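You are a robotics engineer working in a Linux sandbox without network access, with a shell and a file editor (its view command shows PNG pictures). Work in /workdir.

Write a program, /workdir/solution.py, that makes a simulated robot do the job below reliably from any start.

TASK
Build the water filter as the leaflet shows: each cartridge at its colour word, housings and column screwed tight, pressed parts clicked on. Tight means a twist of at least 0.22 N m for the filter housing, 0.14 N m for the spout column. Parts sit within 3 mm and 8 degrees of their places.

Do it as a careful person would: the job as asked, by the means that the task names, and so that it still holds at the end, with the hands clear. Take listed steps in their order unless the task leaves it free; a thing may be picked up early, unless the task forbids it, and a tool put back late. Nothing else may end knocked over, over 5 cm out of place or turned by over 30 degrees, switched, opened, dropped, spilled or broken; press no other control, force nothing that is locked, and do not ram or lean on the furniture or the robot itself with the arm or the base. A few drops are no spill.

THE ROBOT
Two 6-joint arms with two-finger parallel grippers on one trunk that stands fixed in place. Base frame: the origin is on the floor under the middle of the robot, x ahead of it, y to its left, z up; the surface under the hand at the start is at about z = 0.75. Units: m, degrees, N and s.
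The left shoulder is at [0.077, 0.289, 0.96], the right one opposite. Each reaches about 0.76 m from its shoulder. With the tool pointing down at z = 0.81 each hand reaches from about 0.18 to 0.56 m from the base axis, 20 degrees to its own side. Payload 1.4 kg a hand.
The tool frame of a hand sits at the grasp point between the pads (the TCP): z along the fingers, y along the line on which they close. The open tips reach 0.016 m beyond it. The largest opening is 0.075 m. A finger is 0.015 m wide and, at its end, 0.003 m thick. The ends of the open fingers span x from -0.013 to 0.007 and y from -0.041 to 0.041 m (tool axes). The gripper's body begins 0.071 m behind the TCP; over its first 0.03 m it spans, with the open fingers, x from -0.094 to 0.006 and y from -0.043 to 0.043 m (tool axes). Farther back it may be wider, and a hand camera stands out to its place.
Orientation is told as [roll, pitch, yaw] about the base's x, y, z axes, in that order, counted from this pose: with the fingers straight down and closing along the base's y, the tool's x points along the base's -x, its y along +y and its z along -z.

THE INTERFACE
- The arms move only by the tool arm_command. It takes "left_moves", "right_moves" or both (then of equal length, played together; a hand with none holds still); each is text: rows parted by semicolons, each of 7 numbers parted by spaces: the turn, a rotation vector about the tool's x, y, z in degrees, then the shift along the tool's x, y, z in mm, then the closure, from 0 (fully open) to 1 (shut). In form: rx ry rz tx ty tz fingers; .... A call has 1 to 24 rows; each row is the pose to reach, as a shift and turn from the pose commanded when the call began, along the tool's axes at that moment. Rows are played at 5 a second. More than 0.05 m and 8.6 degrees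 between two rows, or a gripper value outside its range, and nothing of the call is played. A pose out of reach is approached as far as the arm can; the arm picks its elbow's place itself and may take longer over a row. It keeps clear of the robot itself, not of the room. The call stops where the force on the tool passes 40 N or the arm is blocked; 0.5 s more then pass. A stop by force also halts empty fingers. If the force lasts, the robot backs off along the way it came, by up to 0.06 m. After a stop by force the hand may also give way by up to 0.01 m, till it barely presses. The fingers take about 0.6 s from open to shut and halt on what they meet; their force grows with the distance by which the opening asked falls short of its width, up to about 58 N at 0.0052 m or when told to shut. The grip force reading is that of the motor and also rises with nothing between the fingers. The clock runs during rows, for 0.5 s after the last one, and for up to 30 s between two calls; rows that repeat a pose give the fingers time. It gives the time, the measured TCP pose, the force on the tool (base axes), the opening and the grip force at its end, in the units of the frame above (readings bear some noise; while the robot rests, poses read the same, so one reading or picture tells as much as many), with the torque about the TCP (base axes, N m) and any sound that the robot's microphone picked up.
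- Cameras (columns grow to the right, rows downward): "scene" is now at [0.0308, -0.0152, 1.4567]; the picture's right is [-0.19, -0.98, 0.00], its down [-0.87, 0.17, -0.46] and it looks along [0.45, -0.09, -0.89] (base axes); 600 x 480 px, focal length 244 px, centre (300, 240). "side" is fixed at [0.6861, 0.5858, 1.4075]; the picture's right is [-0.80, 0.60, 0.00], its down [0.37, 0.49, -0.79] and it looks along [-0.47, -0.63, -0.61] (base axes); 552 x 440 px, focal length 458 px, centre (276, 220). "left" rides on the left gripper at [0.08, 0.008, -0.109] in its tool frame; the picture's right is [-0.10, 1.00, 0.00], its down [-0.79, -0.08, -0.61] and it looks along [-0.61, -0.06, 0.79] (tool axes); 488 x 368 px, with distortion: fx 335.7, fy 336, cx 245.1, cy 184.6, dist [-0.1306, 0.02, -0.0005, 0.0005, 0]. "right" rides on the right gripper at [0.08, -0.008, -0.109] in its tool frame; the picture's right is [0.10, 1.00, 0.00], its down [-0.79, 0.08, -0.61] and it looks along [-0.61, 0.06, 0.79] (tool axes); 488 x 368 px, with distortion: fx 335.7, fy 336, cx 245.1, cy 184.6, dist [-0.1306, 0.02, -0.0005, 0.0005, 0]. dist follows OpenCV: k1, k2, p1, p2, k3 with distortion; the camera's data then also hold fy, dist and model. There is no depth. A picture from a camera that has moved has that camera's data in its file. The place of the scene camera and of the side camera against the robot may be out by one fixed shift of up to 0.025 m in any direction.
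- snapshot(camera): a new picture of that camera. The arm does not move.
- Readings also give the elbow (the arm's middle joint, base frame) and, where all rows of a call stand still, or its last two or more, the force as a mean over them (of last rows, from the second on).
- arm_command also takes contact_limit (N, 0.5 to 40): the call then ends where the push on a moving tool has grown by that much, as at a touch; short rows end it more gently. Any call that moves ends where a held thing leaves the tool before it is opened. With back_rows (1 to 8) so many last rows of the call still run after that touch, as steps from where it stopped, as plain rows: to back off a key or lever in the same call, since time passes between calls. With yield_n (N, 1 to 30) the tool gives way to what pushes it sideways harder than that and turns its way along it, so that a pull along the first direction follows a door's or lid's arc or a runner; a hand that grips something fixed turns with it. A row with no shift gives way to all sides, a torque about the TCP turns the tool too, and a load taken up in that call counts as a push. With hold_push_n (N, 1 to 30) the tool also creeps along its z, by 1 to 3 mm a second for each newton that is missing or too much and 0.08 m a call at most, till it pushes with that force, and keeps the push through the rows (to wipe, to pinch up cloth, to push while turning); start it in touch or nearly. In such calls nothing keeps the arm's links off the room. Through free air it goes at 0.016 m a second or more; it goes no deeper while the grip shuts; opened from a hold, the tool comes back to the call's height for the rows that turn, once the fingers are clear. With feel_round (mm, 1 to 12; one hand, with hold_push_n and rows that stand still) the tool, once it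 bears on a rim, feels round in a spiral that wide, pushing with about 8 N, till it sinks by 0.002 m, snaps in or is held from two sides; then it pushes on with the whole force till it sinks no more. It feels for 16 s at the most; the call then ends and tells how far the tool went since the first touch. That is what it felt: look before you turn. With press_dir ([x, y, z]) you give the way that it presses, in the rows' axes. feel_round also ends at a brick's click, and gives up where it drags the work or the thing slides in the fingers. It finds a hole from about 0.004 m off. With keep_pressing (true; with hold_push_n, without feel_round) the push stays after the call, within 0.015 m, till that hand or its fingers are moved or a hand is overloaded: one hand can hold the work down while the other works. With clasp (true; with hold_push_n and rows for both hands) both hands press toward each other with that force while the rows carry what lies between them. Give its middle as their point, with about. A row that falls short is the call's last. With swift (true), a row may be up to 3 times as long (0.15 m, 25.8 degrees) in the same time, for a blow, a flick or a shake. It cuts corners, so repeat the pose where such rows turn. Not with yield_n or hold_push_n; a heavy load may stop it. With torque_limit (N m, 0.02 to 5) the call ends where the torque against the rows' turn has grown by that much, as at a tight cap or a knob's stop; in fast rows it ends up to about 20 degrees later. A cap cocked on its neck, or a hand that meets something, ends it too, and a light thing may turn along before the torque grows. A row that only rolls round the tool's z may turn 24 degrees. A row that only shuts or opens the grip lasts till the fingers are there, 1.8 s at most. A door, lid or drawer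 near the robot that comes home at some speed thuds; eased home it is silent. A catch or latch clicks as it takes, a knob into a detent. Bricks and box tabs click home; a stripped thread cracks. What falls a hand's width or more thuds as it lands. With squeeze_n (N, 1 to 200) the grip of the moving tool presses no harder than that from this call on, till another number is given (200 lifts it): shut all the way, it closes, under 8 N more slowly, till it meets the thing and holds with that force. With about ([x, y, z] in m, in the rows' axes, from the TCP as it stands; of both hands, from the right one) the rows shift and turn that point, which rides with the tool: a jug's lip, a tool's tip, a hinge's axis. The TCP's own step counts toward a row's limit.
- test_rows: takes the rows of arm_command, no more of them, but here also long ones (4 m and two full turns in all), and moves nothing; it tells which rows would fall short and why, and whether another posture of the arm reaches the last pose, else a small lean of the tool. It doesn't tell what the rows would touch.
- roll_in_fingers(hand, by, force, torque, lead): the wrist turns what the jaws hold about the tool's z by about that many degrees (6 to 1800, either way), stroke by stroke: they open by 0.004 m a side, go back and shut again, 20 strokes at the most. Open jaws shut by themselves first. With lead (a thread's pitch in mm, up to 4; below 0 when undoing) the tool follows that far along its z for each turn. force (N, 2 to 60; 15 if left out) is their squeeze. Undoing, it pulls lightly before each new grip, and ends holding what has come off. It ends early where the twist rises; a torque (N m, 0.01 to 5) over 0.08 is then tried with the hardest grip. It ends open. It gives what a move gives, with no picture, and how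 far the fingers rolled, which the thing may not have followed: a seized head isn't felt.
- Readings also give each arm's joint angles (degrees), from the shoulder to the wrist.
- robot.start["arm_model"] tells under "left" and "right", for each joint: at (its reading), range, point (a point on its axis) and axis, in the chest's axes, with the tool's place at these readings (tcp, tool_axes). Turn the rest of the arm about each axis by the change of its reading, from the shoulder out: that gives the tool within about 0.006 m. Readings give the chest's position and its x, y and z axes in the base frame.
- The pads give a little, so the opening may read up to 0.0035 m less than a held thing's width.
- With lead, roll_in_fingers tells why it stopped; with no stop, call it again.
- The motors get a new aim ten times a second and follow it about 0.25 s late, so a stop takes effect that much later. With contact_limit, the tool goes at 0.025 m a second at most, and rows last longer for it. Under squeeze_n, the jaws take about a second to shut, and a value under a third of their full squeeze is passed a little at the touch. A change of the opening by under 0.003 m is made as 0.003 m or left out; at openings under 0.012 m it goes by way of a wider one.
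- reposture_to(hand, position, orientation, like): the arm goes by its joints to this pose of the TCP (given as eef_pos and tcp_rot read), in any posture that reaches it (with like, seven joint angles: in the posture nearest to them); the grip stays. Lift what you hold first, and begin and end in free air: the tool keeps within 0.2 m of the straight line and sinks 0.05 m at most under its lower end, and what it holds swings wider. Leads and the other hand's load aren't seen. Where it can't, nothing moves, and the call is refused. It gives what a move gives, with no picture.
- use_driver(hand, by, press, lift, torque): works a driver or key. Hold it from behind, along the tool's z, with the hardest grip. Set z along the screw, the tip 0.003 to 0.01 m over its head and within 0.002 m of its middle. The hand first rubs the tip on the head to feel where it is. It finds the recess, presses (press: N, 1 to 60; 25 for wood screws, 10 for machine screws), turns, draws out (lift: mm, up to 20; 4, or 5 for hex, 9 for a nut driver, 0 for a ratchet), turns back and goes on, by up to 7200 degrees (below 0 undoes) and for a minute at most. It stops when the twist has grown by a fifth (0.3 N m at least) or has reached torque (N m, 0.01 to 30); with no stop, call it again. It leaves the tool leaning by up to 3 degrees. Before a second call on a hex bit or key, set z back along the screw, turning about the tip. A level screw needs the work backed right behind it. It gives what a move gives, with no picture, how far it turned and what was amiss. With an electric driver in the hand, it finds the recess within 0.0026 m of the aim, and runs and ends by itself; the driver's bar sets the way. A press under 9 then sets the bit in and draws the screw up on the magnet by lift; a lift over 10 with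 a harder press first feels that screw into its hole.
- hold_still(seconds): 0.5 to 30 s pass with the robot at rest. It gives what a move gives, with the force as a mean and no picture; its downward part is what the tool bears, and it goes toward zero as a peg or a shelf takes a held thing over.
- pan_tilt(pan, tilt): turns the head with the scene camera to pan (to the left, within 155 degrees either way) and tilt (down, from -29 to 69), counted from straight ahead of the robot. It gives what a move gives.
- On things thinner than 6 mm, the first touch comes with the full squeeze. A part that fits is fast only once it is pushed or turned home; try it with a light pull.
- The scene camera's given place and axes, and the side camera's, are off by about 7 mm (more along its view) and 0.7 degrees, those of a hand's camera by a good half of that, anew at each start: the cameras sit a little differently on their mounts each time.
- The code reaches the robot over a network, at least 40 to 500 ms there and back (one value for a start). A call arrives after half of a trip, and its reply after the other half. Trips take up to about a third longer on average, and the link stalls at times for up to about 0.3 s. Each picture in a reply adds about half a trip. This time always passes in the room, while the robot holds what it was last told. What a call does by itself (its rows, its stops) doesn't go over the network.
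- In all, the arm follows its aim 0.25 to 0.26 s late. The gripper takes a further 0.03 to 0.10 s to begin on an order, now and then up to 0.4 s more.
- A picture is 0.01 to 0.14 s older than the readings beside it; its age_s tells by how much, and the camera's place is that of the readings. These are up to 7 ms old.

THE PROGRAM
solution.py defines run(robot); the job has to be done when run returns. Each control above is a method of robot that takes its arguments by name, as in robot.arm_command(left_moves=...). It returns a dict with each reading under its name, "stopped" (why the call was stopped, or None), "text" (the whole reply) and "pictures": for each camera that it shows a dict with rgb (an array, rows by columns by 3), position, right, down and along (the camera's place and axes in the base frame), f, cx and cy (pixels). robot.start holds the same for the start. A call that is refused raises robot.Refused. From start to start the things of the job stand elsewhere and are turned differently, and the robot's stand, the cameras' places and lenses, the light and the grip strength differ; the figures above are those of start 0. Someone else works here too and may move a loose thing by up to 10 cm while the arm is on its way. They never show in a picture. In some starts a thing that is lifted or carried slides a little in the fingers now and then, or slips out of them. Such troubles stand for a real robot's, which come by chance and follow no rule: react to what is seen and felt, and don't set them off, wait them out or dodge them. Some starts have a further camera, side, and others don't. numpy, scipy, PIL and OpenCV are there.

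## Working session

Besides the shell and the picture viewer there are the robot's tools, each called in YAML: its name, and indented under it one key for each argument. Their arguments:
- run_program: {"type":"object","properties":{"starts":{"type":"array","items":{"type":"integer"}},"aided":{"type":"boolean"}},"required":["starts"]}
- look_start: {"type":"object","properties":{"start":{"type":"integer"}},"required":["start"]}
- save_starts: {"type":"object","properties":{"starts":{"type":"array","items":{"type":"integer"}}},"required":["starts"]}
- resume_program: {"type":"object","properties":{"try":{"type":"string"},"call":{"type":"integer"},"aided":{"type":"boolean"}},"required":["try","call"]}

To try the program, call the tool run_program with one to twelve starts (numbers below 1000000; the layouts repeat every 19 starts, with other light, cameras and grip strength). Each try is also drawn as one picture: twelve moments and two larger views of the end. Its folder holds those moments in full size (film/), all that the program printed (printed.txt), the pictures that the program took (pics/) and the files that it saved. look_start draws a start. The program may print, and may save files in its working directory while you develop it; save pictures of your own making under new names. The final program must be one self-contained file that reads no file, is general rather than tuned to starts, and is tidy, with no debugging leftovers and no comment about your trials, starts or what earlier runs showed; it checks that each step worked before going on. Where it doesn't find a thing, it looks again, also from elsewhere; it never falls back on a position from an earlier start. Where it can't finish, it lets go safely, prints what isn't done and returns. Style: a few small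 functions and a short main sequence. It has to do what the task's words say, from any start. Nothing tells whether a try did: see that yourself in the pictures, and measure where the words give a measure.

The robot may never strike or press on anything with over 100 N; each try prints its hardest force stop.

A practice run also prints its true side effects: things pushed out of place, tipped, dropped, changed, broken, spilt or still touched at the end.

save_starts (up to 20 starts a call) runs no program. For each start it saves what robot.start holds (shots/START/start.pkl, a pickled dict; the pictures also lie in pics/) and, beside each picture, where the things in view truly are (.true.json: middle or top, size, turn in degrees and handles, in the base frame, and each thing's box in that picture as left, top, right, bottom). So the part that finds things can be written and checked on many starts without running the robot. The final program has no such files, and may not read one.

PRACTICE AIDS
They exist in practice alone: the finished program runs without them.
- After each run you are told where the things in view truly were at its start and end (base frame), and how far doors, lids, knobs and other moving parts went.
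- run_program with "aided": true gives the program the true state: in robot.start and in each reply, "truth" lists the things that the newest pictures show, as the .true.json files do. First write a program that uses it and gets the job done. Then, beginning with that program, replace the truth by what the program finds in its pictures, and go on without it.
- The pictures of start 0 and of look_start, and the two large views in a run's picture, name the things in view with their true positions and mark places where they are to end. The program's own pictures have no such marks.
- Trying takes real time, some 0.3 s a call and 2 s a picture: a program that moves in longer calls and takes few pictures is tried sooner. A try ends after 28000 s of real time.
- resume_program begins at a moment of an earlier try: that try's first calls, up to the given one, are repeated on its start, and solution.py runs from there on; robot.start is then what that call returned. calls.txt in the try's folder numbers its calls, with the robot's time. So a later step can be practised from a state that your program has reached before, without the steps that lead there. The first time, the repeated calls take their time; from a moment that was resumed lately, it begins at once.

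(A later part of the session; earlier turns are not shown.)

```bash
cd /workdir && cat t85.py; cat t84.py; cat off.py; cat src/c_*.py
```

```text
import off,collections
off.say=off.fitted=lambda *a:None
from off import *
from t84 import H,setup,slide
from scipy.optimize import minimize
def rises(view):
    if 'rises' not in view.maps:
        g=cv2.Sobel(cv2.GaussianBlur(view.grey,(0,0),SIG),-1,0,1)/8
        view.maps['rises']=g/np.sqrt(abs(g)+SOFT)
    return view.maps['rises']
SIG,SOFT=1.,.01
def portrait(view,shape,T):
    eye=carry(inv(T),view.pose[:3,3]);side=unit(np.cross(eye,UP))
    pts=np.array([side*x+UP*z for x in np.arange(-shape.radius,shape.radius,2*MM) for z in np.arange(-.025,shape.height+.02,.7*MM)])
    back=pts-unit(eye-pts)*.03
    rays=pts[:,None]+unit(eye-pts)[:,None]*np.linspace(-.04,.04,41)[:,None];away,z=np.hypot(rays[...,0],rays[...,1]),rays[...,2]
    hit=np.any([(z>lo-MM)&(z<hi+MM)&(away<r) for lo,hi,r,c in shape.drums if c is not CLEAR],axis=(0,2))
    pix,seen=view.sight(pts,T);k=hit&seen
    return pts[k],sample(rises(view),pix[k][None])[0]
def resemblance(view,P,T,shifts):
    pix,seen=view.sight(P[0],T,shifts);a=sample(rises(view),pix)*seen
    return a@P[1]/(norm(a,axis=1)*norm(P[1]*seen,axis=1)+1e-6)
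def graspview(run,n,kind,cache={}):
    if run not in cache: cache.clear();cache[run]=load(run)
    held={h[1] for h in H if h[0]==run}
    l=[l for l in cache[run] if l[0]=='snap' and l[1]<n and l[1] not in held and any(f[0]==kind for f in l[3]['fits'])][-1]
    v=mkview(l);f=max([f for f in v.fits if f[0]==kind],key=lambda f:f[3]);v.pose=f[4];b=benchof(v);b.mask(v,f[2],PARTS[kind].shape);return v,f[2]
if __name__=='__main__':
  for kind in sys.argv[1].split(','):
    rows=[h for h in H if kind in h[2]][::int(sys.argv[2])]
    for run,n,k,level,T0,Tk,qk,Ts,qs,pose in rows:
        v,b,th=setup(run,n,k,T0,pose);b.mask(v,T0,th.shape);gv,GT=graspview(run,n,k);P=portrait(gv,th.shape,GT)
        zs=np.arange(-30,12,.5);S=np.array([v.tool[:3,1]*y+UP*z for z in zs for y in (-1,0,1)])*MM
        r=resemblance(v,P,Tk,S).reshape(-1,3).max(1);i=r.argmax();far=abs(zs-zs[i])>2.5
        print(run[2:3]+run[-3:],n,gv.n,k[:6],len(P[0]),'best %.1f ncc %.2f second %.2f at %.1f'%(zs[i],r[i],r[far].max(),zs[far][r[far].argmax()]),'| kept dz %.1f q %.2f slid dz %.1f q %.2f'%((Tk-T0)[2,3]*1000,qk,(Ts-T0)[2,3]*1000,qs))
import off,collections
off.say=off.fitted=lambda *a:None
from off import *
# cache of held views: kind, view, accepted pose, level
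def collect():
    out=[]
    for d in sorted(glob.glob('runs/03[357]_*')):
        run=d.split('/')[1];txt=open(d+'/dev.txt').read();L=load(run)
        import re
        lev={};level=None
        for l in txt.split('\n'):
            m=re.search(r'level (\d+)$',l)
            if m and ' plan ' in l: level=int(m[1])
            m=re.match(r'\s+#(\d+) fit .* held',l)
            if m: lev[int(m[1])]=level
        first={}
        for l in L:
            if l[0]=='snap' and l[1] in lev and len(l[3]['fits'])>=2:
                a,b=l[3]['fits'][:2];out.append((run,l[1],a[0],lev[l[1]],a[1],a[2],a[3],b[2],b[3],a[4]))
    pickle.dump(out,open('held.pkl','wb'))
if not os.path.exists('held.pkl'): collect()
H=pickle.load(open('held.pkl','rb'))
def setup(run,n,kind,T0,pose,cache={}):
    if run not in cache: cache.clear();cache[run]=load(run)
    v=mkview([l for l in cache[run] if l[0]=='snap' and l[1]==n][0]);v.pose=pose;b=benchof(v)
    th=min((t for t in b.things if t.kind==kind),key=lambda t:norm(t.pose()[:3,3]-T0[:3,3]));v.hand.load=th;return v,b,th
def slide(v,T,level,down,ahead,tilt):
    y=v.tool[:3,1];p=carry(T,UP*(level+.008));a=unit(np.cross(y,UP))
    return frame(p=p+UP*down*MM+a*ahead*MM)@twist([*y*rad(tilt),0,0,0])@frame(p=-p)@T
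if __name__=='__main__':
    print(collections.Counter(h[2] for h in H))
    rng=np.random.default_rng(0)
    for kind in sys.argv[1].split(','):
        rows=[h for h in H if kind in h[2] and not (h[0]=='037_start262' and h[2]=='column') and abs(h[5][2,3]-h[4][2,3])<.004][::int(sys.argv[2])];R=collections.defaultdict(list)
        for run,n,k,level,T0,Tk,qk,Ts,qs,pose in rows:
            v,b,th=setup(run,n,k,T0,pose);g=Grip(None,level*MM,0,0)
            th.put(Tk);ref,q=in_fingers(b,v,th,g)
            R['same'].append(norm(ref[:3,3]-Tk[:3,3])*1000)
            for down in (3,5,8,12):
                P=slide(v,Tk,level*MM,down,rng.normal()*1,rng.uniform(-1,1)*min(down,7));th.put(P)
                T,q=in_fingers(b,v,th,g._replace(level=(level-down)*MM))
                R[down].append(norm(T[:3,3]-Tk[:3,3])*1000)
        print(kind,len(rows),{k:'%.1f/%d%%'%(np.median(r),100*np.mean(np.array(r)>3.5)) for k,r in R.items()},flush=True)
import glob,pickle,time,sys,os,json
for f in sorted(glob.glob('/workdir/src/[a-z]_*.py')): exec(compile(open(f).read(),f,'exec'))
exec(open('/workdir/src/dev.py').read().replace("open('dev.txt','w')","sys.stdout").replace("open('rgb.bin','wb')","None"))
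from vis import show,tile
np.set_printoptions(precision=3,suppress=True,linewidth=200)
class H_: load=None
def rundir(run): return sorted(glob.glob(f'/workdir/runs/{run}*'))[-1] if not os.path.isdir(f'/workdir/runs/{run}') else f'/workdir/runs/{run}'
def load(run):
    L=pickle.load(open(rundir(run)+'/log.pkl','rb'))
    if os.path.exists(rundir(run)+'/rgb.bin'):
        m=np.memmap(rundir(run)+'/rgb.bin',np.uint8,'r')
        for l in L:
            if l[0]=='snap': a,sh=l[3]['pic']['at'];l[3]['pic']['rgb']=np.asarray(m[a:a+np.prod(sh)]).reshape(sh)
    return L
def mkview(l,x=None):
    d=l[3];rig=Rig();rig.x=(d.get('x2',d['x']) if x is None else x).copy();rig.P=d['P'].copy();h=H_();h.side=l[2];h.q=d['q'];h.mount=d['mount'];h.width=d['width']
    v=View(d['pic'],rig.camera(h));v.rig=rig;v.hand=h;v.tool=rig.tool(h.side,h.q);v.raw=d['pic']['rgb'];v.truth=d['truth'];v.n=l[1];v.side=l[2];v.fits=d.get('fits',[]);v.things=d.get('things',[]);v.rec={'fits':[]}
    v.gripper=v.project(gripper_pieces(h.width),v.tool);v.mask();v.q=h.q;v.tag=d.get('tag')
    return v
def views(run,ns=None): return [mkview(l) for l in load(run) if l[0]=='snap' and (ns is None or l[1] in ns)]
def benchof(v):
    b=Bench.__new__(Bench);b.rig=v.rig;b.things=[];b.vacant=[];b.phantoms=[];b.backdrop=[]
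    for k,T,m in v.things: t=Thing(k,T);t.mounted=m;b.things.append(t)
    return b
def label(im,t):
    im=np.ascontiguousarray(im);cv2.putText(im,str(t),(4,18),0,.6,(255,255,0),2);return im
def overlay(v):
    out=[]
    for kind,T0,T,q,pose in v.fits:
        p=v.pose;v.pose=pose;out.append((v.project(PARTS[kind].shape.outline(carry(inv(T),pose[:3,3]))[0],T),(255,0,255) if q>.2 else (255,255,0)));v.pose=p
    return out
def mosaic(V,cols=4,s=1,out='v/a.png',pts=overlay,box=None):
    tile([label(show(v.raw,None,s,box=box,gain=200/np.percentile(v.raw,97),pts=pts(v))[::-1,::-1],f'#{v.n}') for v in V],out,cols)
if __name__=='__main__':
    ns=set()
    for a in sys.argv[2].split(','): a=a.split('-');ns|=set(range(int(a[0]),int(a[-1])+1))
    V=views(sys.argv[1],ns);mosaic(V,int(sys.argv[3]) if len(sys.argv)>3 else min(4,len(V)),float(sys.argv[4]) if len(sys.argv)>4 else 1);print([v.n for v in V])

# ---------------------------------------------------------------- pictures

class View:
    """A hand camera's picture, the pose it was taken from and, for each pixel, how far out nothing is in the way."""

    def __init__(self, picture, pose):
        self.rgb = cv2.GaussianBlur(picture['rgb'].astype(np.float32), (0, 0), .6)
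        self.grey = np.log(self.rgb.mean(2) + 15)
        self.focal, self.centre = ([float(picture[key]) for key in keys] for keys in (('f', 'fy'), ('cx', 'cy')))
        self.lens = [float(k) for k in picture['dist'][:2]]
        self.pose, self.maps, self.gripper = pose, {}, []
        self.mask()

    def project(self, points, T=np.eye(4), shifts=None):
        """Pixels of points that are given in the frame T; with shifts of that frame, a row for each."""
        seen = np.moveaxis(carry(inv(self.pose) @ T, points), -1, 0)
        if shifts is not None:
            seen = np.add(seen[:, None], (shifts @ self.pose[:3, :3]).T[..., None], dtype=np.float32)
        x, y = np.clip(seen[:2] / np.maximum(seen[2], MM), -3, 3)
        r2 = x * x + y * y
        bulge = 1 + r2 * (self.lens[0] + self.lens[1] * r2)
        return np.stack([v * bulge * f + c for v, f, c in zip((x, y), self.focal, self.centre)], -1)

    def range(self, points):
        return np.hypot(points[..., 0] - self.pose[0, 3], points[..., 1] - self.pose[1, 3])

    def mask(self, bodies=()):
        """Takes the gripper and these convex bodies, given by their corners, as all that is in the way."""
        self.free = np.full(self.grey.shape, 9, np.float32)
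        covers = [(self.range(corners).min() + 2 * MM, self.project(corners)) for corners in bodies
                  if carry(inv(self.pose), corners)[:, 2].min() > .01]
        for reach, pixels in sorted(covers, key=lambda cover: -cover[0]) + [(0, pixels) for pixels in self.gripper]:
            hull = cv2.convexHull(pixels.round().astype(np.int32))
            cv2.fillConvexPoly(self.free, hull, float(reach))
            cv2.polylines(self.free, [hull], True, float(reach), 6)

    def sight(self, points, T=np.eye(4), shifts=None):
        """Pixels of these points, and which of them are in sight."""
        pixels = self.project(points, T, shifts)
        places = carry(T, points) if shifts is None else (T[:3, 3] + shifts)[:, None]
        free = sample(self.free, pixels, cv2.INTER_NEAREST, cv2.BORDER_CONSTANT) > self.range(places)
        return pixels, free & ~behind_trunk(self.pose[:3, 3], places)

    def normals(self, outline, T):
        """The way out across each point of an outline, in the picture."""
        points, along, outward, _ = outline
        pixels = self.project(points, T)
        normal = unit(self.project(points + along * 1e-4, T) - pixels)[:, ::-1] * [1, -1]
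        return normal * np.sign(((self.project(points + outward * 1e-4, T) - pixels) * normal).sum(1, keepdims=True))

    def lettering(self, T, half, step):
        """The fine detail round the origin of T's plane, seen square on, and where that is in sight."""
        u, v = np.meshgrid(*(np.arange(-round(h / step), round(h / step) + 1) * step for h in half))
        pixels, seen = self.sight(np.dstack([u, v, 0 * u]), T)
        patch = sample(self.grey, pixels)
        return patch - cv2.GaussianBlur(patch, (0, 0), 3 * MM / step), seen

    def edges(self, outline, T, reach):
        """Seeks each point of an outline across its edge. Gives the pixel, the normal there and the contrast."""
        (pixels, seen), normal, cue = self.sight(outline[0], T), self.normals(outline, T), outline[3]
        steps = np.arange(-reach - 1, reach + 1.1, .25)
        profile = sample(self.rgb, pixels[:, None] + steps[:, None] * normal[:, None], cv2.INTER_CUBIC)
        change = (profile[:, 6:] - profile[:, :-6]) / (profile.mean((1, 2), keepdims=True) + 15)
        rise = np.where(cue.any(1)[:, None], (change * cue[:, None]).sum(2), norm(change, axis=2))
        best = (rise * (1 - .3 * (steps[3:-3] / reach) ** 2)).argmax(1)
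        rows = np.arange(len(best))
        for _ in range(3):
            best = np.clip(best, 1, rise.shape[1] - 2)
            best += np.stack([rise[rows, best + k] for k in (-1, 0, 1)]).argmax(0) - 1
        found = pixels + steps[best + 3, None] * normal
        inside = (best > 0) & (best < rise.shape[1] - 1)
        return found, normal, np.where(seen, np.maximum(rise[rows, best], 0) * inside, np.nan)


def sample(image, pixels, mode=cv2.INTER_LINEAR, border=cv2.BORDER_REPLICATE):
    grid = np.asarray(pixels, np.float32).reshape(-1, pixels.shape[-2], 2)
    return cv2.remap(image, grid, None, mode, borderMode=border).reshape(pixels.shape[:-1] + image.shape[2:])


def circle(centre, radius, cue, count=36):
    """Outline of a level circle: points, tangents, outward directions and the change of colour going outward."""
    angle = np.arange(count) * 2 * np.pi / count
    out = np.c_[np.cos(angle), np.sin(angle), 0 * angle]
    return centre + radius * out, out[:, [1, 0, 2]] * [-1, 1, 0], out, np.ones((count, 3)) * cue


def join(outlines):
    return tuple(np.vstack(column) for column in zip(*outlines))


def adjust(view, T, doubt, match, reaches, guess=None):
    """Fits the pose T of a thing to what match() finds of it in the picture, within the covariance doubt.
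    Gives the twist that corrects T, its covariance and the last misses in pixels."""
    x, prior = untwist(inv(T) @ (T if guess is None else guess)), inv(doubt)
    for reach in reaches:
        points, pixels, normals, weights = match(T @ twist(x), reach)

        def miss(x):
            return ((view.project(points, T @ twist(x)) - pixels) * normals).sum(1)

        for scale in np.linspace(max(reach / 2, .5), max(reach / 6, .5), 4):
            misses = miss(x)
            J = np.array([(miss(x + d * 1e-6) - misses) / 1e-6 for d in np.eye(6)])
            weighted = J * weights / (scale ** 2 + misses ** 2)
            left = inv(prior + weighted @ J.T)
            x = x - left @ (prior @ x + weighted @ misses)
    return x, left, miss(x)


def edge_matches(view, outline, T, reach):
    pixels, normals, contrast = view.edges(outline, T, reach)
    good = contrast > .05
    return outline[0][good], pixels[good], normals[good], np.minimum(contrast[good] / .3, 1) * .5


def peak(scores):
    """Height and place, finer than a cell, of the highest score."""
    y, x = np.unravel_index(scores[1:-1, 1:-1].argmax(), np.subtract(scores.shape, 2))
    near = scores[y:y + 3, x:x + 3]
    shift = [(a - c) / min(2 * (a + c - 2 * b), -1e-6) for a, b, c in (near[1], near[:, 1])]
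    return near[1, 1], np.array([x + 1, y + 1]) + np.clip(shift, -1, 1)


def read_labels(view, base, reach):
    """The place and the pixel of each word that is read within reach of its place on the base."""
    found = []
    for place, word in zip(LABELS, WORDS):
        rows, columns = word.shape
        patch, seen = view.lettering(base @ frame(p=place), np.array([columns - 1, rows - 1]) * MM / 8 + reach, MM / 4)
        score, at = peak(cv2.matchTemplate(patch, word, cv2.TM_CCOEFF_NORMED))
        x, y = at.round().astype(int)
        if score > (.65 if reach > 6 * MM else .72) and seen[y:y + rows, x:x + columns][6:-6, 6:-6].mean() > .9:
            shift = (at - np.subtract(patch.shape, (rows, columns))[::-1] / 2) * MM / 4
            found.append((place, view.project(place + [*shift, 0], base)))
    return found


def seek_base(view, headings):
    """Searches a whole picture for the collars and the print of the base. Gives the best score and pose."""
    ray = view.pose[:3, :3] @ unit(np.array([0, -.15, 1]))
    middle = view.pose[:3, 3] + ray * (TABLE + DECK - view.pose[2, 3]) / min(ray[2], -.4)
    grain = np.random.default_rng(0).normal(0, .012, (501, 501)).astype(np.float32)

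    def spun(image, degrees):
        return cv2.warpAffine(image, cv2.getRotationMatrix2D((250, 250), degrees, 1), image.shape)

    def likeness(patch, template):
        template = cv2.GaussianBlur(template.astype(np.float32), (0, 0), .8)
        scores = cv2.matchTemplate(patch + grain, template - cv2.GaussianBlur(template, (0, 0), 3), cv2.TM_CCOEFF_NORMED)
        scores = np.pad(np.maximum(scores - .25, 0), [(n // 2, (n - 1) // 2) for n in template.shape])
        return cv2.GaussianBlur(cv2.dilate(scores, np.ones((9, 9))), (0, 0), 3)

    deck, rims = (np.multiply(*view.lettering(flat(*middle[:2], TABLE + z), (.25, .25), MM)) for z in (DECK, .043))
    radius = norm(np.mgrid[-27:28, -27:28], axis=0)
    socket = likeness(rims, np.interp(radius, (19.5, 20.5, 22.5, 23.5), (0, 1, 1, .5)))
    port = likeness(rims, np.interp(radius[14:-14, 14:-14], (6.5, 7.5, 10, 11), (0, 1, 1, .6)))
    words = [np.pad(cv2.resize(word, None, fx=.25, fy=.25, interpolation=cv2.INTER_AREA), 3) for word in WORDS]
    best = (-1, None)
    for degrees in headings:
        maps = [likeness(spun(deck, degrees), word) * share for word, share in zip(words, (1, 1, 1, .5, .5))]
        maps += [spun(socket, degrees)] * 3 + [spun(port, degrees)] * 2
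        total = sum(cv2.warpAffine(m, np.c_[np.eye(2), -place[:2] / MM], m.shape)
                    for m, place in zip(maps, [*LABELS, *HOLES]))
        score, at = peak(total)
        if score > best[0]:
            best = score, flat(*middle[:2], TABLE, rad(degrees)) @ flat(*(at - 250) * MM, 0)
    return best
```

```bash
cd /workdir && cat src/e_*.py src/k_*.py
```

```text
# ---------------------------------------------------------------- one arm

FRICTION = rad([.27, .8, .58, .42, .35, .35])
STIFFNESS = np.array([80, 80, 80, 10, 10, 10])
BACKLASH = rad([.07, 0, 0, 0, 0, 0])
OPEN = 75 * MM


def camera_pose(picture):
    u, _, v = np.linalg.svd(np.c_[picture['right'], picture['down'], picture['along']])
    return frame(u @ v, picture['position'])


class Hand:
    """One arm. It takes and gives true poses, and leads each joint by as much as friction holds it back."""

    def __init__(self, robot, rig, side):
        self.robot, self.rig, self.side, self.root = robot, rig, side, Rig.ROOT[side]
        self.outward, self.way, self.read, self.opening, self.asked = np.sign(self.root[1, 3]), np.zeros(6), None, OPEN, OPEN
        self.trusted, self.aligned, self.brightest, self.heard, self.load, self.grip = True, False, 0, '', None, None
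        self.parking = tool((.26, self.outward * .42, 1), 10, self.outward * 20)
        self.note(robot.start)
        self.aim = self.read.copy()
        self.mount = inv(self.root @ forward(self.read)) @ camera_pose(robot.start['pictures'][side])

    def note(self, reply):
        turned = Rotation.from_euler('xyz', reply[self.side + '_tcp_rot'], degrees=True).as_matrix()
        self.note_pose(frame(turned @ DOWN, reply[self.side + '_eef_pos']))
        self.width, self.torque = reply[self.side + '_width'], reply[self.side + '_ft_torque'][2]
        self.heard += str(reply.get('heard', ''))

    def note_pose(self, T):
        read = inverse(inv(self.root) @ T)
        if self.read is not None:
            self.way = np.where(abs(read - self.read) > rad(.15), np.sign(read - self.read), self.way)
        self.read, self.q = read, read - BACKLASH * self.way

    def pose(self):
        return self.rig.tool(self.side, self.q)

    def joints(self, T):
        return self.rig.joints(self.side, T)

    def balls(self):
        """Balls in the tool frame that stand for the gripper and what it holds."""
        held = carry(self.load.local, self.load.shape.corners) if self.load else np.zeros((0, 3))
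        return np.vstack([gripper_balls(round(max(self.width, self.opening), 2)), np.pad(held, ((0, 0), (0, 1)))])

    def gap(self, T, blocks):
        """How near the wrist, the gripper and what it holds come to these obstacles, with the tool at the pose T."""
        return min(clearance(T, self.balls(), blocks), clearance(self.root, wrist_balls(self.joints(T)), blocks))

    def azimuth(self, point):
        return np.degrees(np.arctan2(*(point - self.root[:3, 3])[1::-1]))

    def reaches(self, T):
        return self.room(self.joints(T), max(self.width, self.opening)) > 0

    def room(self, q, width):
        """The gap that the hand, opened to this width, keeps to the trunk and the upper arm at these joint angles."""
        T, balls = forward(q), gripper_balls(round(width, 3))
        if not np.all((q > LOW) & (q < HIGH)):
            return -1
        if T[0, 3] > .32:
            return 1
        x, y, z = turn(1, -q[1]) @ (turn(2, -q[0]) @ carry(T, (.09, 0, -.121)) - [.02, 0, 0])
        return min(trunk_gap(self.root @ T, balls[:-2]) - 6 * MM, trunk_gap(self.root @ T, balls[-2:]),
                   norm([x, max(abs(y) - .02, 0), min(z, 0)]) - .062)

    def nearest(self, T):
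        """The pose T or, where that is out of reach, one that is nearer to the shoulder or leans forward."""
        out = unit((T[:3, 3] - self.root[:3, 3]) * [1, 1, 0])
        for back, lean in sorted(itertools.product(range(-60, 201, 15), range(0, 41, 8)), key=lambda c: abs(c[0]) + 3 * c[1]):
            pose = frame(twist([*np.cross(out, UP) * rad(lean), 0, 0, 0])[:3, :3] @ T[:3, :3], T[:3, 3] - out * back * MM)
            if self.reaches(pose) and self.joints(pose)[2] > LOW[2] + rad(4):
                return pose
        return T

    def send(self, aims, **options):
        """Plays these joint aims as rows."""
        back, rows = inv(forward(self.aim)), []
        for aim in aims:
            x = untwist(back @ forward(aim))
            rows.append(' '.join(f'{v:.3f}' for v in (*np.degrees(x[:3]), *x[3:] / MM, 1 - self.opening / OPEN)))
        try:
            reply = self.robot.arm_command(**{self.side + '_moves': '; '.join(rows)}, **options)
        except self.robot.Refused as refusal:
            raise Mishap(refusal)
        self.note(reply)
        self.aim, self.asked = aims[-1].copy(), self.opening
        if reply['stopped'] or any('out of reach' in key for key in reply):
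            self.aim, self.trusted = self.read.copy(), False
            blocked = differ(forward(self.read), forward(aims[-1]), 15, 10)
            return reply['stopped'] or ('the arm was blocked' if blocked else None)

    def play(self, *aims, rest=1, until='torque grew', **options):
        """Sets the fingers, goes through these joint aims and rests at the last. True if the expected stop ended that."""
        rows, stretch = [self.aim], 3 if options.get('swift') else 1
        for aim in aims:
            rows += in_steps(rows[-1], aim, stretch)
        rows = rows[int(self.opening == self.asked):] + rows[-1:] * rest
        while rows:
            rows[:1] = in_steps(self.aim, rows[0], stretch)
            stopped, rows = self.send(rows[:24], **options), rows[24:]
            if stopped and until not in stopped:
                raise Mishap(stopped)
            if stopped:
                return True
        return False

    def follow(self, poses, free=True, **options):
        """Moves through these poses. After a free move, the joints' lag shows where the aim really is."""
        start, at, aims, lead = self.q, self.q.copy(), [], self.aim - self.q
        for pose in poses:
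            q = np.clip(self.joints(pose), LOW - .02, HIGH + .02)
            going = abs(q - at) > rad(.07)
            lead[going], at[going] = (FRICTION * np.sign(q - at))[going], q[going]
            aims.append(q + lead)
        stopped = self.play(*aims, **options)
        if free and not stopped:
            slid = (abs(self.q - start) > rad(1)) & (abs(lead) == FRICTION)
            self.aim += slid * (.5 if self.trusted else 1) * (self.q + lead - self.aim)
            self.aim, self.trusted = self.q + np.clip(self.aim - self.q, -1.3 * FRICTION, 1.3 * FRICTION), True
        return stopped

    def path(self, goals, step=35 * MM):
        poses = [self.pose()]
        for goal in goals:
            poses += sweep(self.root, poses[-1], goal, step)
            poses += poses[-1:] * (step > 20 * MM and goal is not goals[-1])
        return poses[1:]

    def go(self, *goals, step=35 * MM, **options):
        return self.follow(self.path(goals, step), **options)

    def holding(self, T):
        """The tool's pose that puts the held thing at the pose T."""
        return T @ inv(self.load.local)

    def push(self, T, force):
        """Pushes the held thing down along the upright through T with this force. Gives its height over T."""
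        G = self.holding(raised(T, self.height_over(T)))
        self.play(self.pressing(G, self.load.local, force), rest=3, until='blocked')
        return self.height_over(T)

    def pressing(self, G, local, force):
        """The joint aim with which the tool at the pose G pushes a thing, held at the pose local, down with this force."""
        q = self.joints(G)
        lead = FRICTION * np.sign(self.joints(raised(G, -force * MM / 10)) - q)
        return q + lead - force * self.motion(q, local)[:, 2] / STIFFNESS

    def peck(self, T, depth):
        """Sets the held thing down through the pose T by the shoulder joint alone, so that friction in the others
        cannot spoil its aim. Gives how far below T it got."""
        shoulder, bias = np.eye(6)[1], np.zeros(3)
        line = self.motion(self.joints(self.holding(T)), self.load.local)[1]
        for allowed in np.linspace(1, 2.2, 8) * MM:
            hover = frame(p=bias + line / line[2] * 4 * MM) @ self.holding(T)
            self.go(raised(hover, 10 * MM), hover, step=6 * MM)
            foot = self.load.pose()[:3, 3] - T[:3, 3]
            miss = foot - line / line[2] * foot[2]
            if norm(miss) < allowed:
                break
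            bias = np.clip(bias - .4 * miss, -2.5 * MM, 2.5 * MM)
        if norm(miss) > 4 * MM:
            raise Mishap('the hand is held up on its way')
        aim = np.where(shoulder, self.q + FRICTION, self.aim)
        self.play(*(aim - shoulder * (foot[2] + depth) / line[2] * k / 4 for k in range(1, 5)))
        say('     peck tries %d miss'%round((allowed/MM-1)/1.2*7+1),miss[:2]*1000,'depth %.1f'%(-self.height_over(T)*1000))
        return -self.height_over(T)

    def height_over(self, T):
        return self.load.pose()[2, 3] - T[2, 3]

    def motion(self, q, local):
        """How the foot of a thing, held at the pose local, moves with each joint."""
        feet = np.array([(self.rig.tool(self.side, q + d) @ local)[:3, 3] for d in np.eye(7, 6) * 1e-6])
        return (feet[:6] - feet[6]) / 1e-6

    def jaws(self, width, rest=1, **options):
        self.opening = min(width, OPEN)
        return self.play(rest=rest, **options)

    def look(self):
        """A new picture. The first ones with open fingers also tell how the camera sits on the hand."""
        picture = self.robot.snapshot(camera=self.side)['pictures'][self.side]
        self.note_pose(camera_pose(picture) @ inv(self.mount))
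        if not self.aligned and self.width > OPEN - MM / 2:
            self.brightest = np.maximum(self.brightest, picture['rgb'])
            self.aligned = any(self.rig.see_fingers(self, View({**picture, 'rgb': rgb}, self.rig.camera(self)))
                               for rgb in (picture['rgb'], self.brightest))
        view = View(picture, self.rig.camera(self))
        view.hand, view.q, view.tool = self, self.q, self.pose()
        view.gripper = view.project(gripper_pieces(self.width), view.tool)
        view.mask()
        return view


class Mishap(Exception):
    """A step did not go as meant, and may be tried again."""


class Unfinished(Exception):
    """The job cannot be finished."""


def in_steps(start, end, stretch):
    """Joint aims from start to end, near enough to each other for one row each."""
    x = untwist(inv(forward(start)) @ forward(end))
    if max(norm(x[:3]) / rad(8.4), norm(x[3:]) / (49 * MM)) < stretch and abs(end - start).max() < 1:
        return [end]
    return in_steps(start, (start + end) / 2, stretch) + in_steps((start + end) / 2, end, stretch)


def sweep(root, start, end, step):
    """Poses from start to end, eased, on a line that bends round the arm's first joint where it is near that."""
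    a, b = start[:3, 3] - root[:3, 3], end[:3, 3] - root[:3, 3]
    swings, outs = np.arctan2(*np.transpose([a, b])[1::-1]), norm([a[:2], b[:2]], axis=1)
    Ra, Rb = (turn(2, -swing) @ T[:3, :3] for swing, T in zip(swings, (start, end)))
    roll = inverse(inv(root) @ end)[5] - inverse(inv(root) @ start)[5]
    lean = Rotation.from_matrix(Ra.T @ Rb @ turn(2, -roll)).as_rotvec()
    count = int(1.25 * max(norm(b - a) / step, (norm(lean) + abs(roll - swings[1] + swings[0])) / rad(7.5))) + 1
    poses = []
    for t in np.arange(1, count + 1) / count:
        t = .5 * t + .5 * t * t * (3 - 2 * t)
        p = a + (b - a) * t
        p[:2] *= max(1, min(np.interp(t, (0, 1), outs), .35) / norm(p[:2]))
        R = turn(2, np.arctan2(p[1], p[0])) @ Ra @ cv2.Rodrigues(lean * t)[0] @ turn(2, roll * t)
        poses.append(frame(R, root[:3, 3] + p))
    return poses


# ---------------------------------------------------------------- the job

def leaflet(rig):
    """The parts and their places on the base, in the leaflet's order."""
    colours = 'white cartridge', 'black cartridge', 'orange cartridge'
    sockets = sorted(range(3), key=lambda k: carry(rig.base(), SOCKETS[k])[1])
    return ([('seal', SOCKETS[k]) for k in sockets] + [(colours[k], SOCKETS[k]) for k in sockets]
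            + [(kind, SOCKETS[k]) for kind in ('cap', 'housing') for k in sockets]
            + [('strainer', INLET), ('limiter', OUTLET), ('elbow', INLET), ('column', OUTLET), ('knob', PIN), ('spout', OUTLET)])


def persist(bench, action, *arguments):
    """Does a step, and tries again after a mishap."""
    for attempt in range(6):
        try:
            if attempt:
                recover(bench, keep=attempt % 2 or arguments[:1] == ('spout',))
            return action(bench, *arguments)
        except Mishap as mishap:
            say('  MISHAP', mishap)
            trouble = mishap
    raise Unfinished(trouble)


def run(robot):
    bench, steps = Bench(robot), None
    try:
        persist(bench, Bench.take_stock)
        steps = leaflet(bench.rig)
        while steps:
            kind, place = steps[0]
            mark(bench, steps)
            persist(bench, mount, kind, flat(*place + UP * PARTS[kind].seat * MM, -np.pi / 2))
            steps.pop(0)
    except Unfinished as trouble:
        print(f'Stopped: {trouble}. Not mounted:', ', '.join(kind for kind, _ in steps) if steps else 'all parts')
        with contextlib.suppress(Mishap):
            recover(bench, keep=False)
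    for hand in bench.hands:
        with contextlib.suppress(Mishap):
            hand.go(*bench.route(hand, hand.parking))
```

```bash
cd /workdir && cat src/f_*.py; cat src/dev.py; cat b.sh sm.sh
```

```text
# ---------------------------------------------------------------- the parts' shapes

# Two chroma figures and their tolerance; how red, green and blue change on leaving the colour (0: any way);
# and the brightness, against the bright parts of a picture, at which a pixel surely hasn't and surely has it.
Colour = namedtuple('Colour', 'red green tolerance cue shade', defaults=((0, 0, 0), (-1, 0)))
BLUE = Colour(-.14, -.23, .13, (1.1, 0, -.7))
ORANGE = Colour(.3, .14, .11, (-1, 1, 0))
RED = Colour(.5, 0, .2, (-1, 1, 0))
GREEN = Colour(-.27, .19, .16, (1.3, -1.3, 0))
BLACK = Colour(0, -.02, .12, (.58, .58, .58), (.45, .3))
WHITE = Colour(.01, .02, .08, shade=(.27, .4))
PALE = Colour(0, 0, .08, shade=(.12, .25))
MIRROR = Colour(0, 0, 9)
CLEAR = None


class Shape:
    """Upright drums (bottom, top, radius, colour) and tubes (centre line, radius, colour), in millimetres.
    The uppermost drum may have a bevel, and the last tube a dark bore at its end."""

    def __init__(self, drums=(), tubes=(), bevel=0, bore=0):
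        self.bore = bore * MM
        self.bevels = np.r_[np.zeros(len(drums))[1:], bevel * MM]
        self.drums = [(low * MM, high * MM, radius * MM, colour) for low, high, radius, colour in drums]
        self.tubes = [(np.array(line) * MM, radius * MM, colour) for line, radius, colour in tubes]
        pieces = [(np.vstack([circle(UP * z, radius, 0, 12)[0] for z in (low, high)]), colour) for low, high, radius, colour in self.drums]
        pieces += [(np.vstack([line[k:k + 4] + way * radius for way in (*np.eye(3), *-np.eye(3))]), colour)
                   for line, radius, colour in self.tubes for k in range(0, len(line) - 1, 3)]
        self.corners = np.vstack([corners for corners, _ in pieces])
        self.bodies = [corners for corners, colour in pieces if colour is not CLEAR]
        self.height, self.hidden = self.corners[:, 2].max(), -1
        self.keyed, self.tall = bool(drums and tubes), self.height > 40 * MM
        self.core = Shape(drums) if self.keyed else self
        self.radius = norm(self.core.corners[:, :2], axis=1).max()
        self.slender = not tubes and self.height > 2.5 * self.radius

    def postures(self, point):
        """The poses in which the shape may rest with its middle over this point: upright, then lying or, for a ring, leaning."""
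        tipped = [(np.eye(4), 1)]
        if self.slender:
            tipped.append((frame(turn(1, np.pi / 2), (-self.height / 2, 0, self.radius)), int(np.pi * self.height / (6 * MM)) | 1))
        if not self.drums:
            tipped += [(frame(turn(1, tilt), UP * WALL * MM * np.sin(tilt)), int(25 * np.sin(tilt))) for tilt in rad([20, 34, 48])]
        return [flat(*point, 2 * np.pi * k / count) @ T for T, count in tipped for k in range(count)]

    def below_deck(self, T):
        return carry(T, self.corners)[:, 2].min() < TABLE + DECK - 12 * MM

    def sunk(self, depth):
        """The same shape, of which nothing shows below this height."""
        shape = copy.copy(self)
        shape.hidden = depth
        return shape

    def front(self):
        """The same shape, of which only the nozzle or hook shows."""
        shape = copy.copy(self)
        shape.drums = [(*drum[:3], CLEAR) for drum in self.drums]
        return shape

    def visible(self, points, eye):
        rays = points[:, None] + unit(eye - points)[:, None] * np.geomspace(MM, .12, 24)[:, None]
        away, z = np.hypot(rays[..., 0], rays[..., 1]), rays[..., 2]
        hits = [(z > low - 1e-5) & (z < high + 1e-5) & (away < np.minimum(radius, radius - bevel + high - z) - MM / 10)
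                for (low, high, radius, _), bevel in zip(self.drums, self.bevels)]
        for line, radius, _ in self.tubes * self.keyed:
            ahead = np.linspace(line[:-1], line[1:], 4).reshape(-1, 3) - points[:, None]
            along = (ahead * unit(eye - points)[:, None]).sum(2)
            hits.append((along > 4 * radius) & ((ahead ** 2).sum(2) - along ** 2 < radius ** 2))
        return (points[:, 2] > self.hidden) & ~np.hstack([np.zeros((len(points), 1), bool), *hits]).any(1)

    def blocks(self, T):
        """The room that the shape takes at the pose T."""
        rods = [(UP * low, UP * high, radius) for low, high, radius, _ in self.drums]
        rods += [(line[0], line[-1] * [1, 1, 0] + UP * line[:, 2].max(), radius) for line, radius, _ in self.tubes]
        rods = rods if self.drums else [(UP * self.height, UP * self.height, self.radius)]
        return [block(*carry(T, [a, b]), radius, radius * norm(np.cross(T[:3, :3] @ unit(b - a), UP))) for a, b, radius in rods]

    def outline(self, eye):
        """The edges that show from the point eye."""
        lines, tubes = [], list(self.tubes)
        for k, ((low, high, radius, colour), bevel) in enumerate(zip(self.drums, self.bevels)):
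            if colour is CLEAR:
                continue
            count = 24 if radius > 8 * MM else 12
            points, along, out, cue = circle(UP * high, radius - bevel, colour.cue, count)
            far = (out @ eye < 0)[:, None]
            points += far * (((eye - points) * (out + UP)).sum(1, keepdims=True) > 0) * (out - UP) * bevel
            covered = k + 1 < len(self.drums) and self.drums[k + 1][2] > radius - MM
            lines.append((points, along, np.tile(UP, (count, 1)), cue) if covered else (points, along, out, cue * far * steep(eye, high)))
            if k == 0 or any(colour.cue):
                lines.append(circle(UP * low, radius, colour.cue, count))
            if high - low > 7 * MM:
                count = 3 + int((high - low) / (12 * MM))
                tubes.append((np.linspace(low + 2 * MM, high - 2 * MM, count)[:, None] * UP, radius, colour))
        for line, radius, colour in tubes:
            along, toward = unit(np.gradient(line, axis=0)), eye - line
            toward -= along * (toward * along).sum(1, keepdims=True)
            for side in (-1, 1):
                out = unit(side * np.cross(along, unit(toward)) + toward * radius / (toward ** 2).sum(1, keepdims=True))
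                lines.append((line + out * radius, along, out, np.ones((len(line), 3)) * colour.cue))
        outline = join(lines + (self.hook_ends(eye) if self.keyed and self.tall and abs(unit(eye)[1]) < .2 else []))
        shown = self.visible(outline[0], eye)
        outline = tuple(column[shown] for column in outline)
        if self.bore and unit(eye - self.tubes[-1][0][-1])[0] > .3:
            points, along, out, cue = circle(0, self.bore, BRIGHTER, 12)
            outline = join([outline, (points[:, ::-1] + self.tubes[-1][0][-1], along[:, ::-1], out[:, ::-1], cue)])
        return outline

    def hook_ends(self, eye):
        """The crest and the mouth of a hook, which alone tell its height and distance when it points at the eye."""
        line, radius, colour = self.tubes[-1]
        rays = unit(line - eye)
        crest = rays[:, 2].argmax()
        side = unit(np.cross(rays[crest], UP))
        out = np.array([np.cross(side, rays[crest]) * np.cos(a) + side * np.sin(a) * way for a in (.3, .45, .6, .75, .9) for way in (-1, 1)])
        mouth = circle(line[-1], radius, colour.cue, 24)
        near = mouth[2] @ unit((eye - line[-1]) * [1, 1, 0]) > .5
        return [(line[crest] + out * radius, np.cross(out, rays[crest]), out, 0 * out), tuple(column[near] for column in mouth)]

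    def skin(self, eye):
        """Points on the faces that show from the point eye, by colour."""
        facing = np.arctan2(eye[1], eye[0]) + np.array([-.6, 0, .6])
        facing = np.c_[np.cos(facing), np.sin(facing), np.zeros(3)]
        patches = [(line + unit(eye - line) * radius, colour) for line, radius, colour in self.tubes]
        for low, high, radius, colour in self.drums:
            wall = [facing * radius + UP * (low + (high - low) * t) for t in (.3, .7)] * int(high - low > 7 * MM)
            top = [circle(UP * (high + MM / 50), radius * .65, 0, 6)[0]] * int(steep(eye, high) or not wall)
            patches.append((np.vstack(wall + top), colour))
        skins = {colour: np.vstack([points for points, other in patches if other == colour]) for _, colour in patches}
        skins = [(points[self.visible(points, eye)], colour) for colour, points in skins.items() if colour not in (CLEAR, MIRROR)]
        return [skin for skin in skins if len(skin[0])]


def steep(eye, height):
    """Whether a glossy level face at this height shows the eye its own colour rather than its surroundings."""
    return eye[2] - height > .55 * norm(eye[:2])


def arc(x, z, radius, start, end, count):
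    return [(x + radius * np.cos(a), 0, z + radius * np.sin(a)) for a in rad(np.linspace(start, end, count))]


def cartridge(colour):
    return Shape([(0, 94, 19.1, colour), (94, 100, 19.3, PALE), (100, 108.3, 6, PALE)], bevel=.4)


# How many there are; the levels for the fingertips; the squeeze; how far it goes into what takes it, and how high over
# the deck it then sits; and for a part with a front, the headings that the hand may have against it and how far it
# leans forward on its peg.
Part = namedtuple('Part', 'shape count levels squeeze entry seat turns lean', defaults=(0, (0,), 0))
WALL = 25.8
HOOK = (arc(24.5, 62.1, 24.5, 180, 90, 10) + [(x, 0, 86.6) for x in range(28, 49, 4)] + arc(50.2, 74.1, 12.5, 90, 0, 8)
        + [(62.7, 0, z) for z in (70.5, 67, 64, 61)])
PARTS = {
    'housing': Part(Shape([(0, 13.2, 27.4, BLUE), (13.2, 115.4, 26.5, CLEAR), (115.4, 133, 16.8, BLUE)], bevel=2), 3, (69, 118), 35, 10, 4),
    'orange cartridge': Part(cartridge(ORANGE), 1, (50, 66, 82), 30, 19),
    'black cartridge': Part(cartridge(BLACK), 1, (50, 66, 82), 30, 19),
    'white cartridge': Part(cartridge(WHITE), 1, (50, 66, 82), 30, 19),
    'cap': Part(Shape([(0, 14, 11.8, BLUE)], bevel=1.2), 3, (4,), 25, 8, 100),
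    'knob': Part(Shape([(0, 18.9, 13.2, GREEN)], bevel=2.2), 1, (5, 8), 50, 9.5),
    'limiter': Part(Shape([(0, 19.4, 6.2, RED)], bevel=.8), 1, (10,), 20, 11.2),
    'seal': Part(Shape(tubes=[([(x, z, 2) for x, _, z in arc(0, 0, WALL, 0, 350, 36)], 2.15, BLACK)]), 3, (0,), 8, 5, 14, (0, 180)),
    'column': Part(Shape([(0, 54.6, 14.8, MIRROR), (54.6, 60, 9.5, PALE), (60, 72.8, 5.3, PALE)], bevel=.4), 1, (34, 42), 30, 11.2),
    'elbow': Part(Shape([(0, 34, 14.5, PALE), (34, 37, 12, PALE)],
                        [([(x, 0, 29) for x in xs], radius, PALE) for xs, radius in (((16, 18), 5.6), ((22, 23.5, 25), 4.9), ((27, 27.9), 4.1))],
                        bore=2.5),
                  1, (14, 22), 50, 11.2, 0, (180, 170, 190, 160, 200, 150, 210, 0, 15, -15)),
    'strainer': Part(Shape([(0, 19.3, 6.5, PALE)], bevel=.2), 1, (10,), 20, 11.2),
    'spout': Part(Shape([(0, 26.6, 9.7, MIRROR), (26.6, 29.1, 6.9, PALE), (29.1, 59.5, 4.2, MIRROR)], [(HOOK, 4.2, MIRROR)]),
                  1, (46,), 50, 13, 60, (180, 0), 3.3),
}


import resource,pickle,time,traceback
np.set_printoptions(precision=1,suppress=True,linewidth=200)
LOG=[];_out=open('dev.txt','w');TIGHT=lambda *a:None;ONLY=None;STOP=None;BLOB=None;SPY=[]
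def say(*a): print(*a,file=_out,flush=True)
def deg(T): x=untwist(T);return np.r_[np.degrees(x[:3]),x[3:]*1000].round(1)
def about(T):
    yaw=np.arctan2(T[1,1],T[0,1])-np.pi/2;z=turn(2,-yaw)@T[:3,2]
    return 'p%d y%d'%(round(np.degrees(np.arctan2(z[0],-z[2]))),round((np.degrees(yaw)+180)%360-180))
def extra(r):
    return {k:str(v)[:90] for k,v in r.items() if not(k.startswith(('left_','right_','chest','head','stopped')) or k in('text','time_s','truth','pictures') or 'allow a turn' in k or 'so far' in k)}
class Spy:
    def __init__(s,robot): s.r=robot;s.start=robot.start;s.Refused=robot.Refused;s.n=0;s.last=robot.start;s.truth=robot.start.get('truth',[]);SPY.append(s)
    def __getattr__(s,name):
        def call(**k):
            s.n+=1;r=getattr(s.r,name)(**k);s.truth=r.get('truth',s.truth)
            if name=='snapshot': s.pic=r['pictures'][k['camera']]
            else:
                s.last=r;o={a:b for a,b in k.items() if not a.endswith('_moves')}
                LOG.append(('call',s.n,name,k,{a:b for a,b in r.items() if a not in('pictures','truth','text')}))
                if (r.get('stopped') and 'torque grew' not in r['stopped']) or extra(r): say('   #%d %.0fs'%(s.n,r['time_s']),o or '',(r.get('stopped') or '')[:90],extra(r) or '')
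            return r
        return call
_look=Hand.look;_rgb=open('rgb.bin','wb')
def look(h):
    v=_look(h);v.n=h.robot.n;p=dict(h.robot.pic);rgb=p.pop('rgb');p['at']=_rgb.tell(),rgb.shape;_rgb.write(np.ascontiguousarray(rgb).tobytes());_rgb.flush();v.rec=dict(pic=p,q=h.q.copy(),mount=h.mount,x=h.rig.x.copy(),P=h.rig.P.copy(),width=h.width,truth=h.robot.truth,fits=[],things=[(t.kind,t.pose(),t.mounted) for t in BENCH[0].things])
    LOG.append(('snap',h.robot.n,h.side,v.rec));return v
Hand.look=look
def fitted(view,thing,T,quality,seen):
    view.rec['fits'].append((thing.kind,thing.pose(),T,quality,view.pose.copy()))
    say('    #%d fit'%view.n,thing.kind[:9],'held' if view.hand.load is thing else '','q %.2f seen %.2f'%(quality,seen),deg(inv(thing.pose())@T)[:3],((T-thing.pose())[:3,3]*1000).round(1),'z %.1f'%(T[2,3]*1000))
def TRUE(name,p):
    c=[t for t in SPY[0].truth if name in t['name']]
    return min(c,key=lambda t:norm(np.array(t['centre'][:2])-p[:2])) if c else {}
def SEALS(thing): t=TRUE('seal',thing.pose()[:3,3]);return t and (t['tilt'],t['foot_top_z'])
VN={}
def VAR(hand,name,options):
    VN[name]=VN.get(name,int(abs(SPY[0].start['left_eef_pos'][0]*1e4+SPY[0].start['right_eef_pos'][1]*1e4)))+1;o=options[VN[name]%len(options)];say('    VAR',name,o);return o
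BENCH=[];_init=Bench.__init__
def init(b,robot): _init(b,robot);BENCH.append(b)
Bench.__init__=init
HK=('asked','way','read','q','opening','trusted','aligned','aim','mount','width')
def mark(b,steps):
    n=SPY[0].n;car=lambda t:'base' if t.carrier==b.rig.base else 'world'
    th=lambda L:[(t.kind,car(t),t.local,t.mounted) for t in L]
    LOG.append(('mark',n,dict(x=b.rig.x.copy(),P=b.rig.P.copy(),hands=[{k:copy.deepcopy(getattr(h,k)) for k in HK} for h in b.hands],things=th(b.things),vacant=list(b.vacant),left=len(steps))))
    say('MARK',n,'t=%.0f'%SPY[0].last['time_s'],'step',19-len(steps) if not ONLY else 0,steps[0][0],'cpu %.0f'%time.process_time())
    if STOP and 19-len(steps)>=STOP: raise Unfinished('dev stop')
def restore(b,d):
    b.rig.x,b.rig.P,b.rig.found=d['x'].copy(),d['P'].copy(),True;b.vacant=list(d['vacant']);b.things=[]
    for h,s in zip(b.hands,d['hands']): vars(h).update(s)
    for kind,car,local,mounted in d['things']:
        t=Thing(kind,local);t.carrier=b.rig.base if car=='base' else world;t.mounted=mounted;b.things.append(t)
_run=run
def run(robot):
    global leaflet
    spy=Spy(robot)
    if BLOB:
        spy.n,d,start=pickle.loads(zlib.decompress(base64.b85decode(BLOB)));spy.start=spy.last=start;_leaflet=leaflet
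        Bench.take_stock=lambda b:restore(b,d);leaflet=lambda rig:_leaflet(rig)[-d['left']:]
    elif ONLY:
        _leaflet=leaflet;leaflet=lambda rig:[_leaflet(rig)[k-1] for k in ONLY]
    if not BLOB: LOG.append(('start',{k:v for k,v in robot.start.items() if k.startswith(('left_','right_','time'))}|{'pictures':{s:{k:v for k,v in robot.start['pictures'][s].items() if k!='rgb'} for s in('left','right')}}))
    try: _run(spy)
    except Exception: say(traceback.format_exc());print('EXC')
    say('END',spy.n,'t=%.0f'%spy.last['time_s'],'cpu %.0f'%time.process_time(),'rss',resource.getrusage(0).ru_maxrss//1000)
    if BLOB: LOG.append(('start',start))
    pickle.dump(LOG,open('log.pkl','wb'))
#!/bin/bash
cd /workdir; cat src/[a-z]_*.py src/dev.py "$@" > solution.py; python3 -m py_compile solution.py
#!/bin/bash
for d in runs/$1_*; do echo "$(basename $d | cut -d_ -f2) $(tail -1 $d/dev.txt | cut -c1-40) $(awk '/^MARK/{k=$5} /MISHAP|SLID|NOT THERE|MISSING|Traceback|ROUTE|turn back|LYING|leant|stopped in/{print k": "substr($0,3,75)}' $d/dev.txt | sed 's/#[0-9]* [0-9]*s//; s/  */ /g' | uniq -c | sed 's/^ *1 //; s/^ *//' | head -12 | tr '\n' '|')"; done
```

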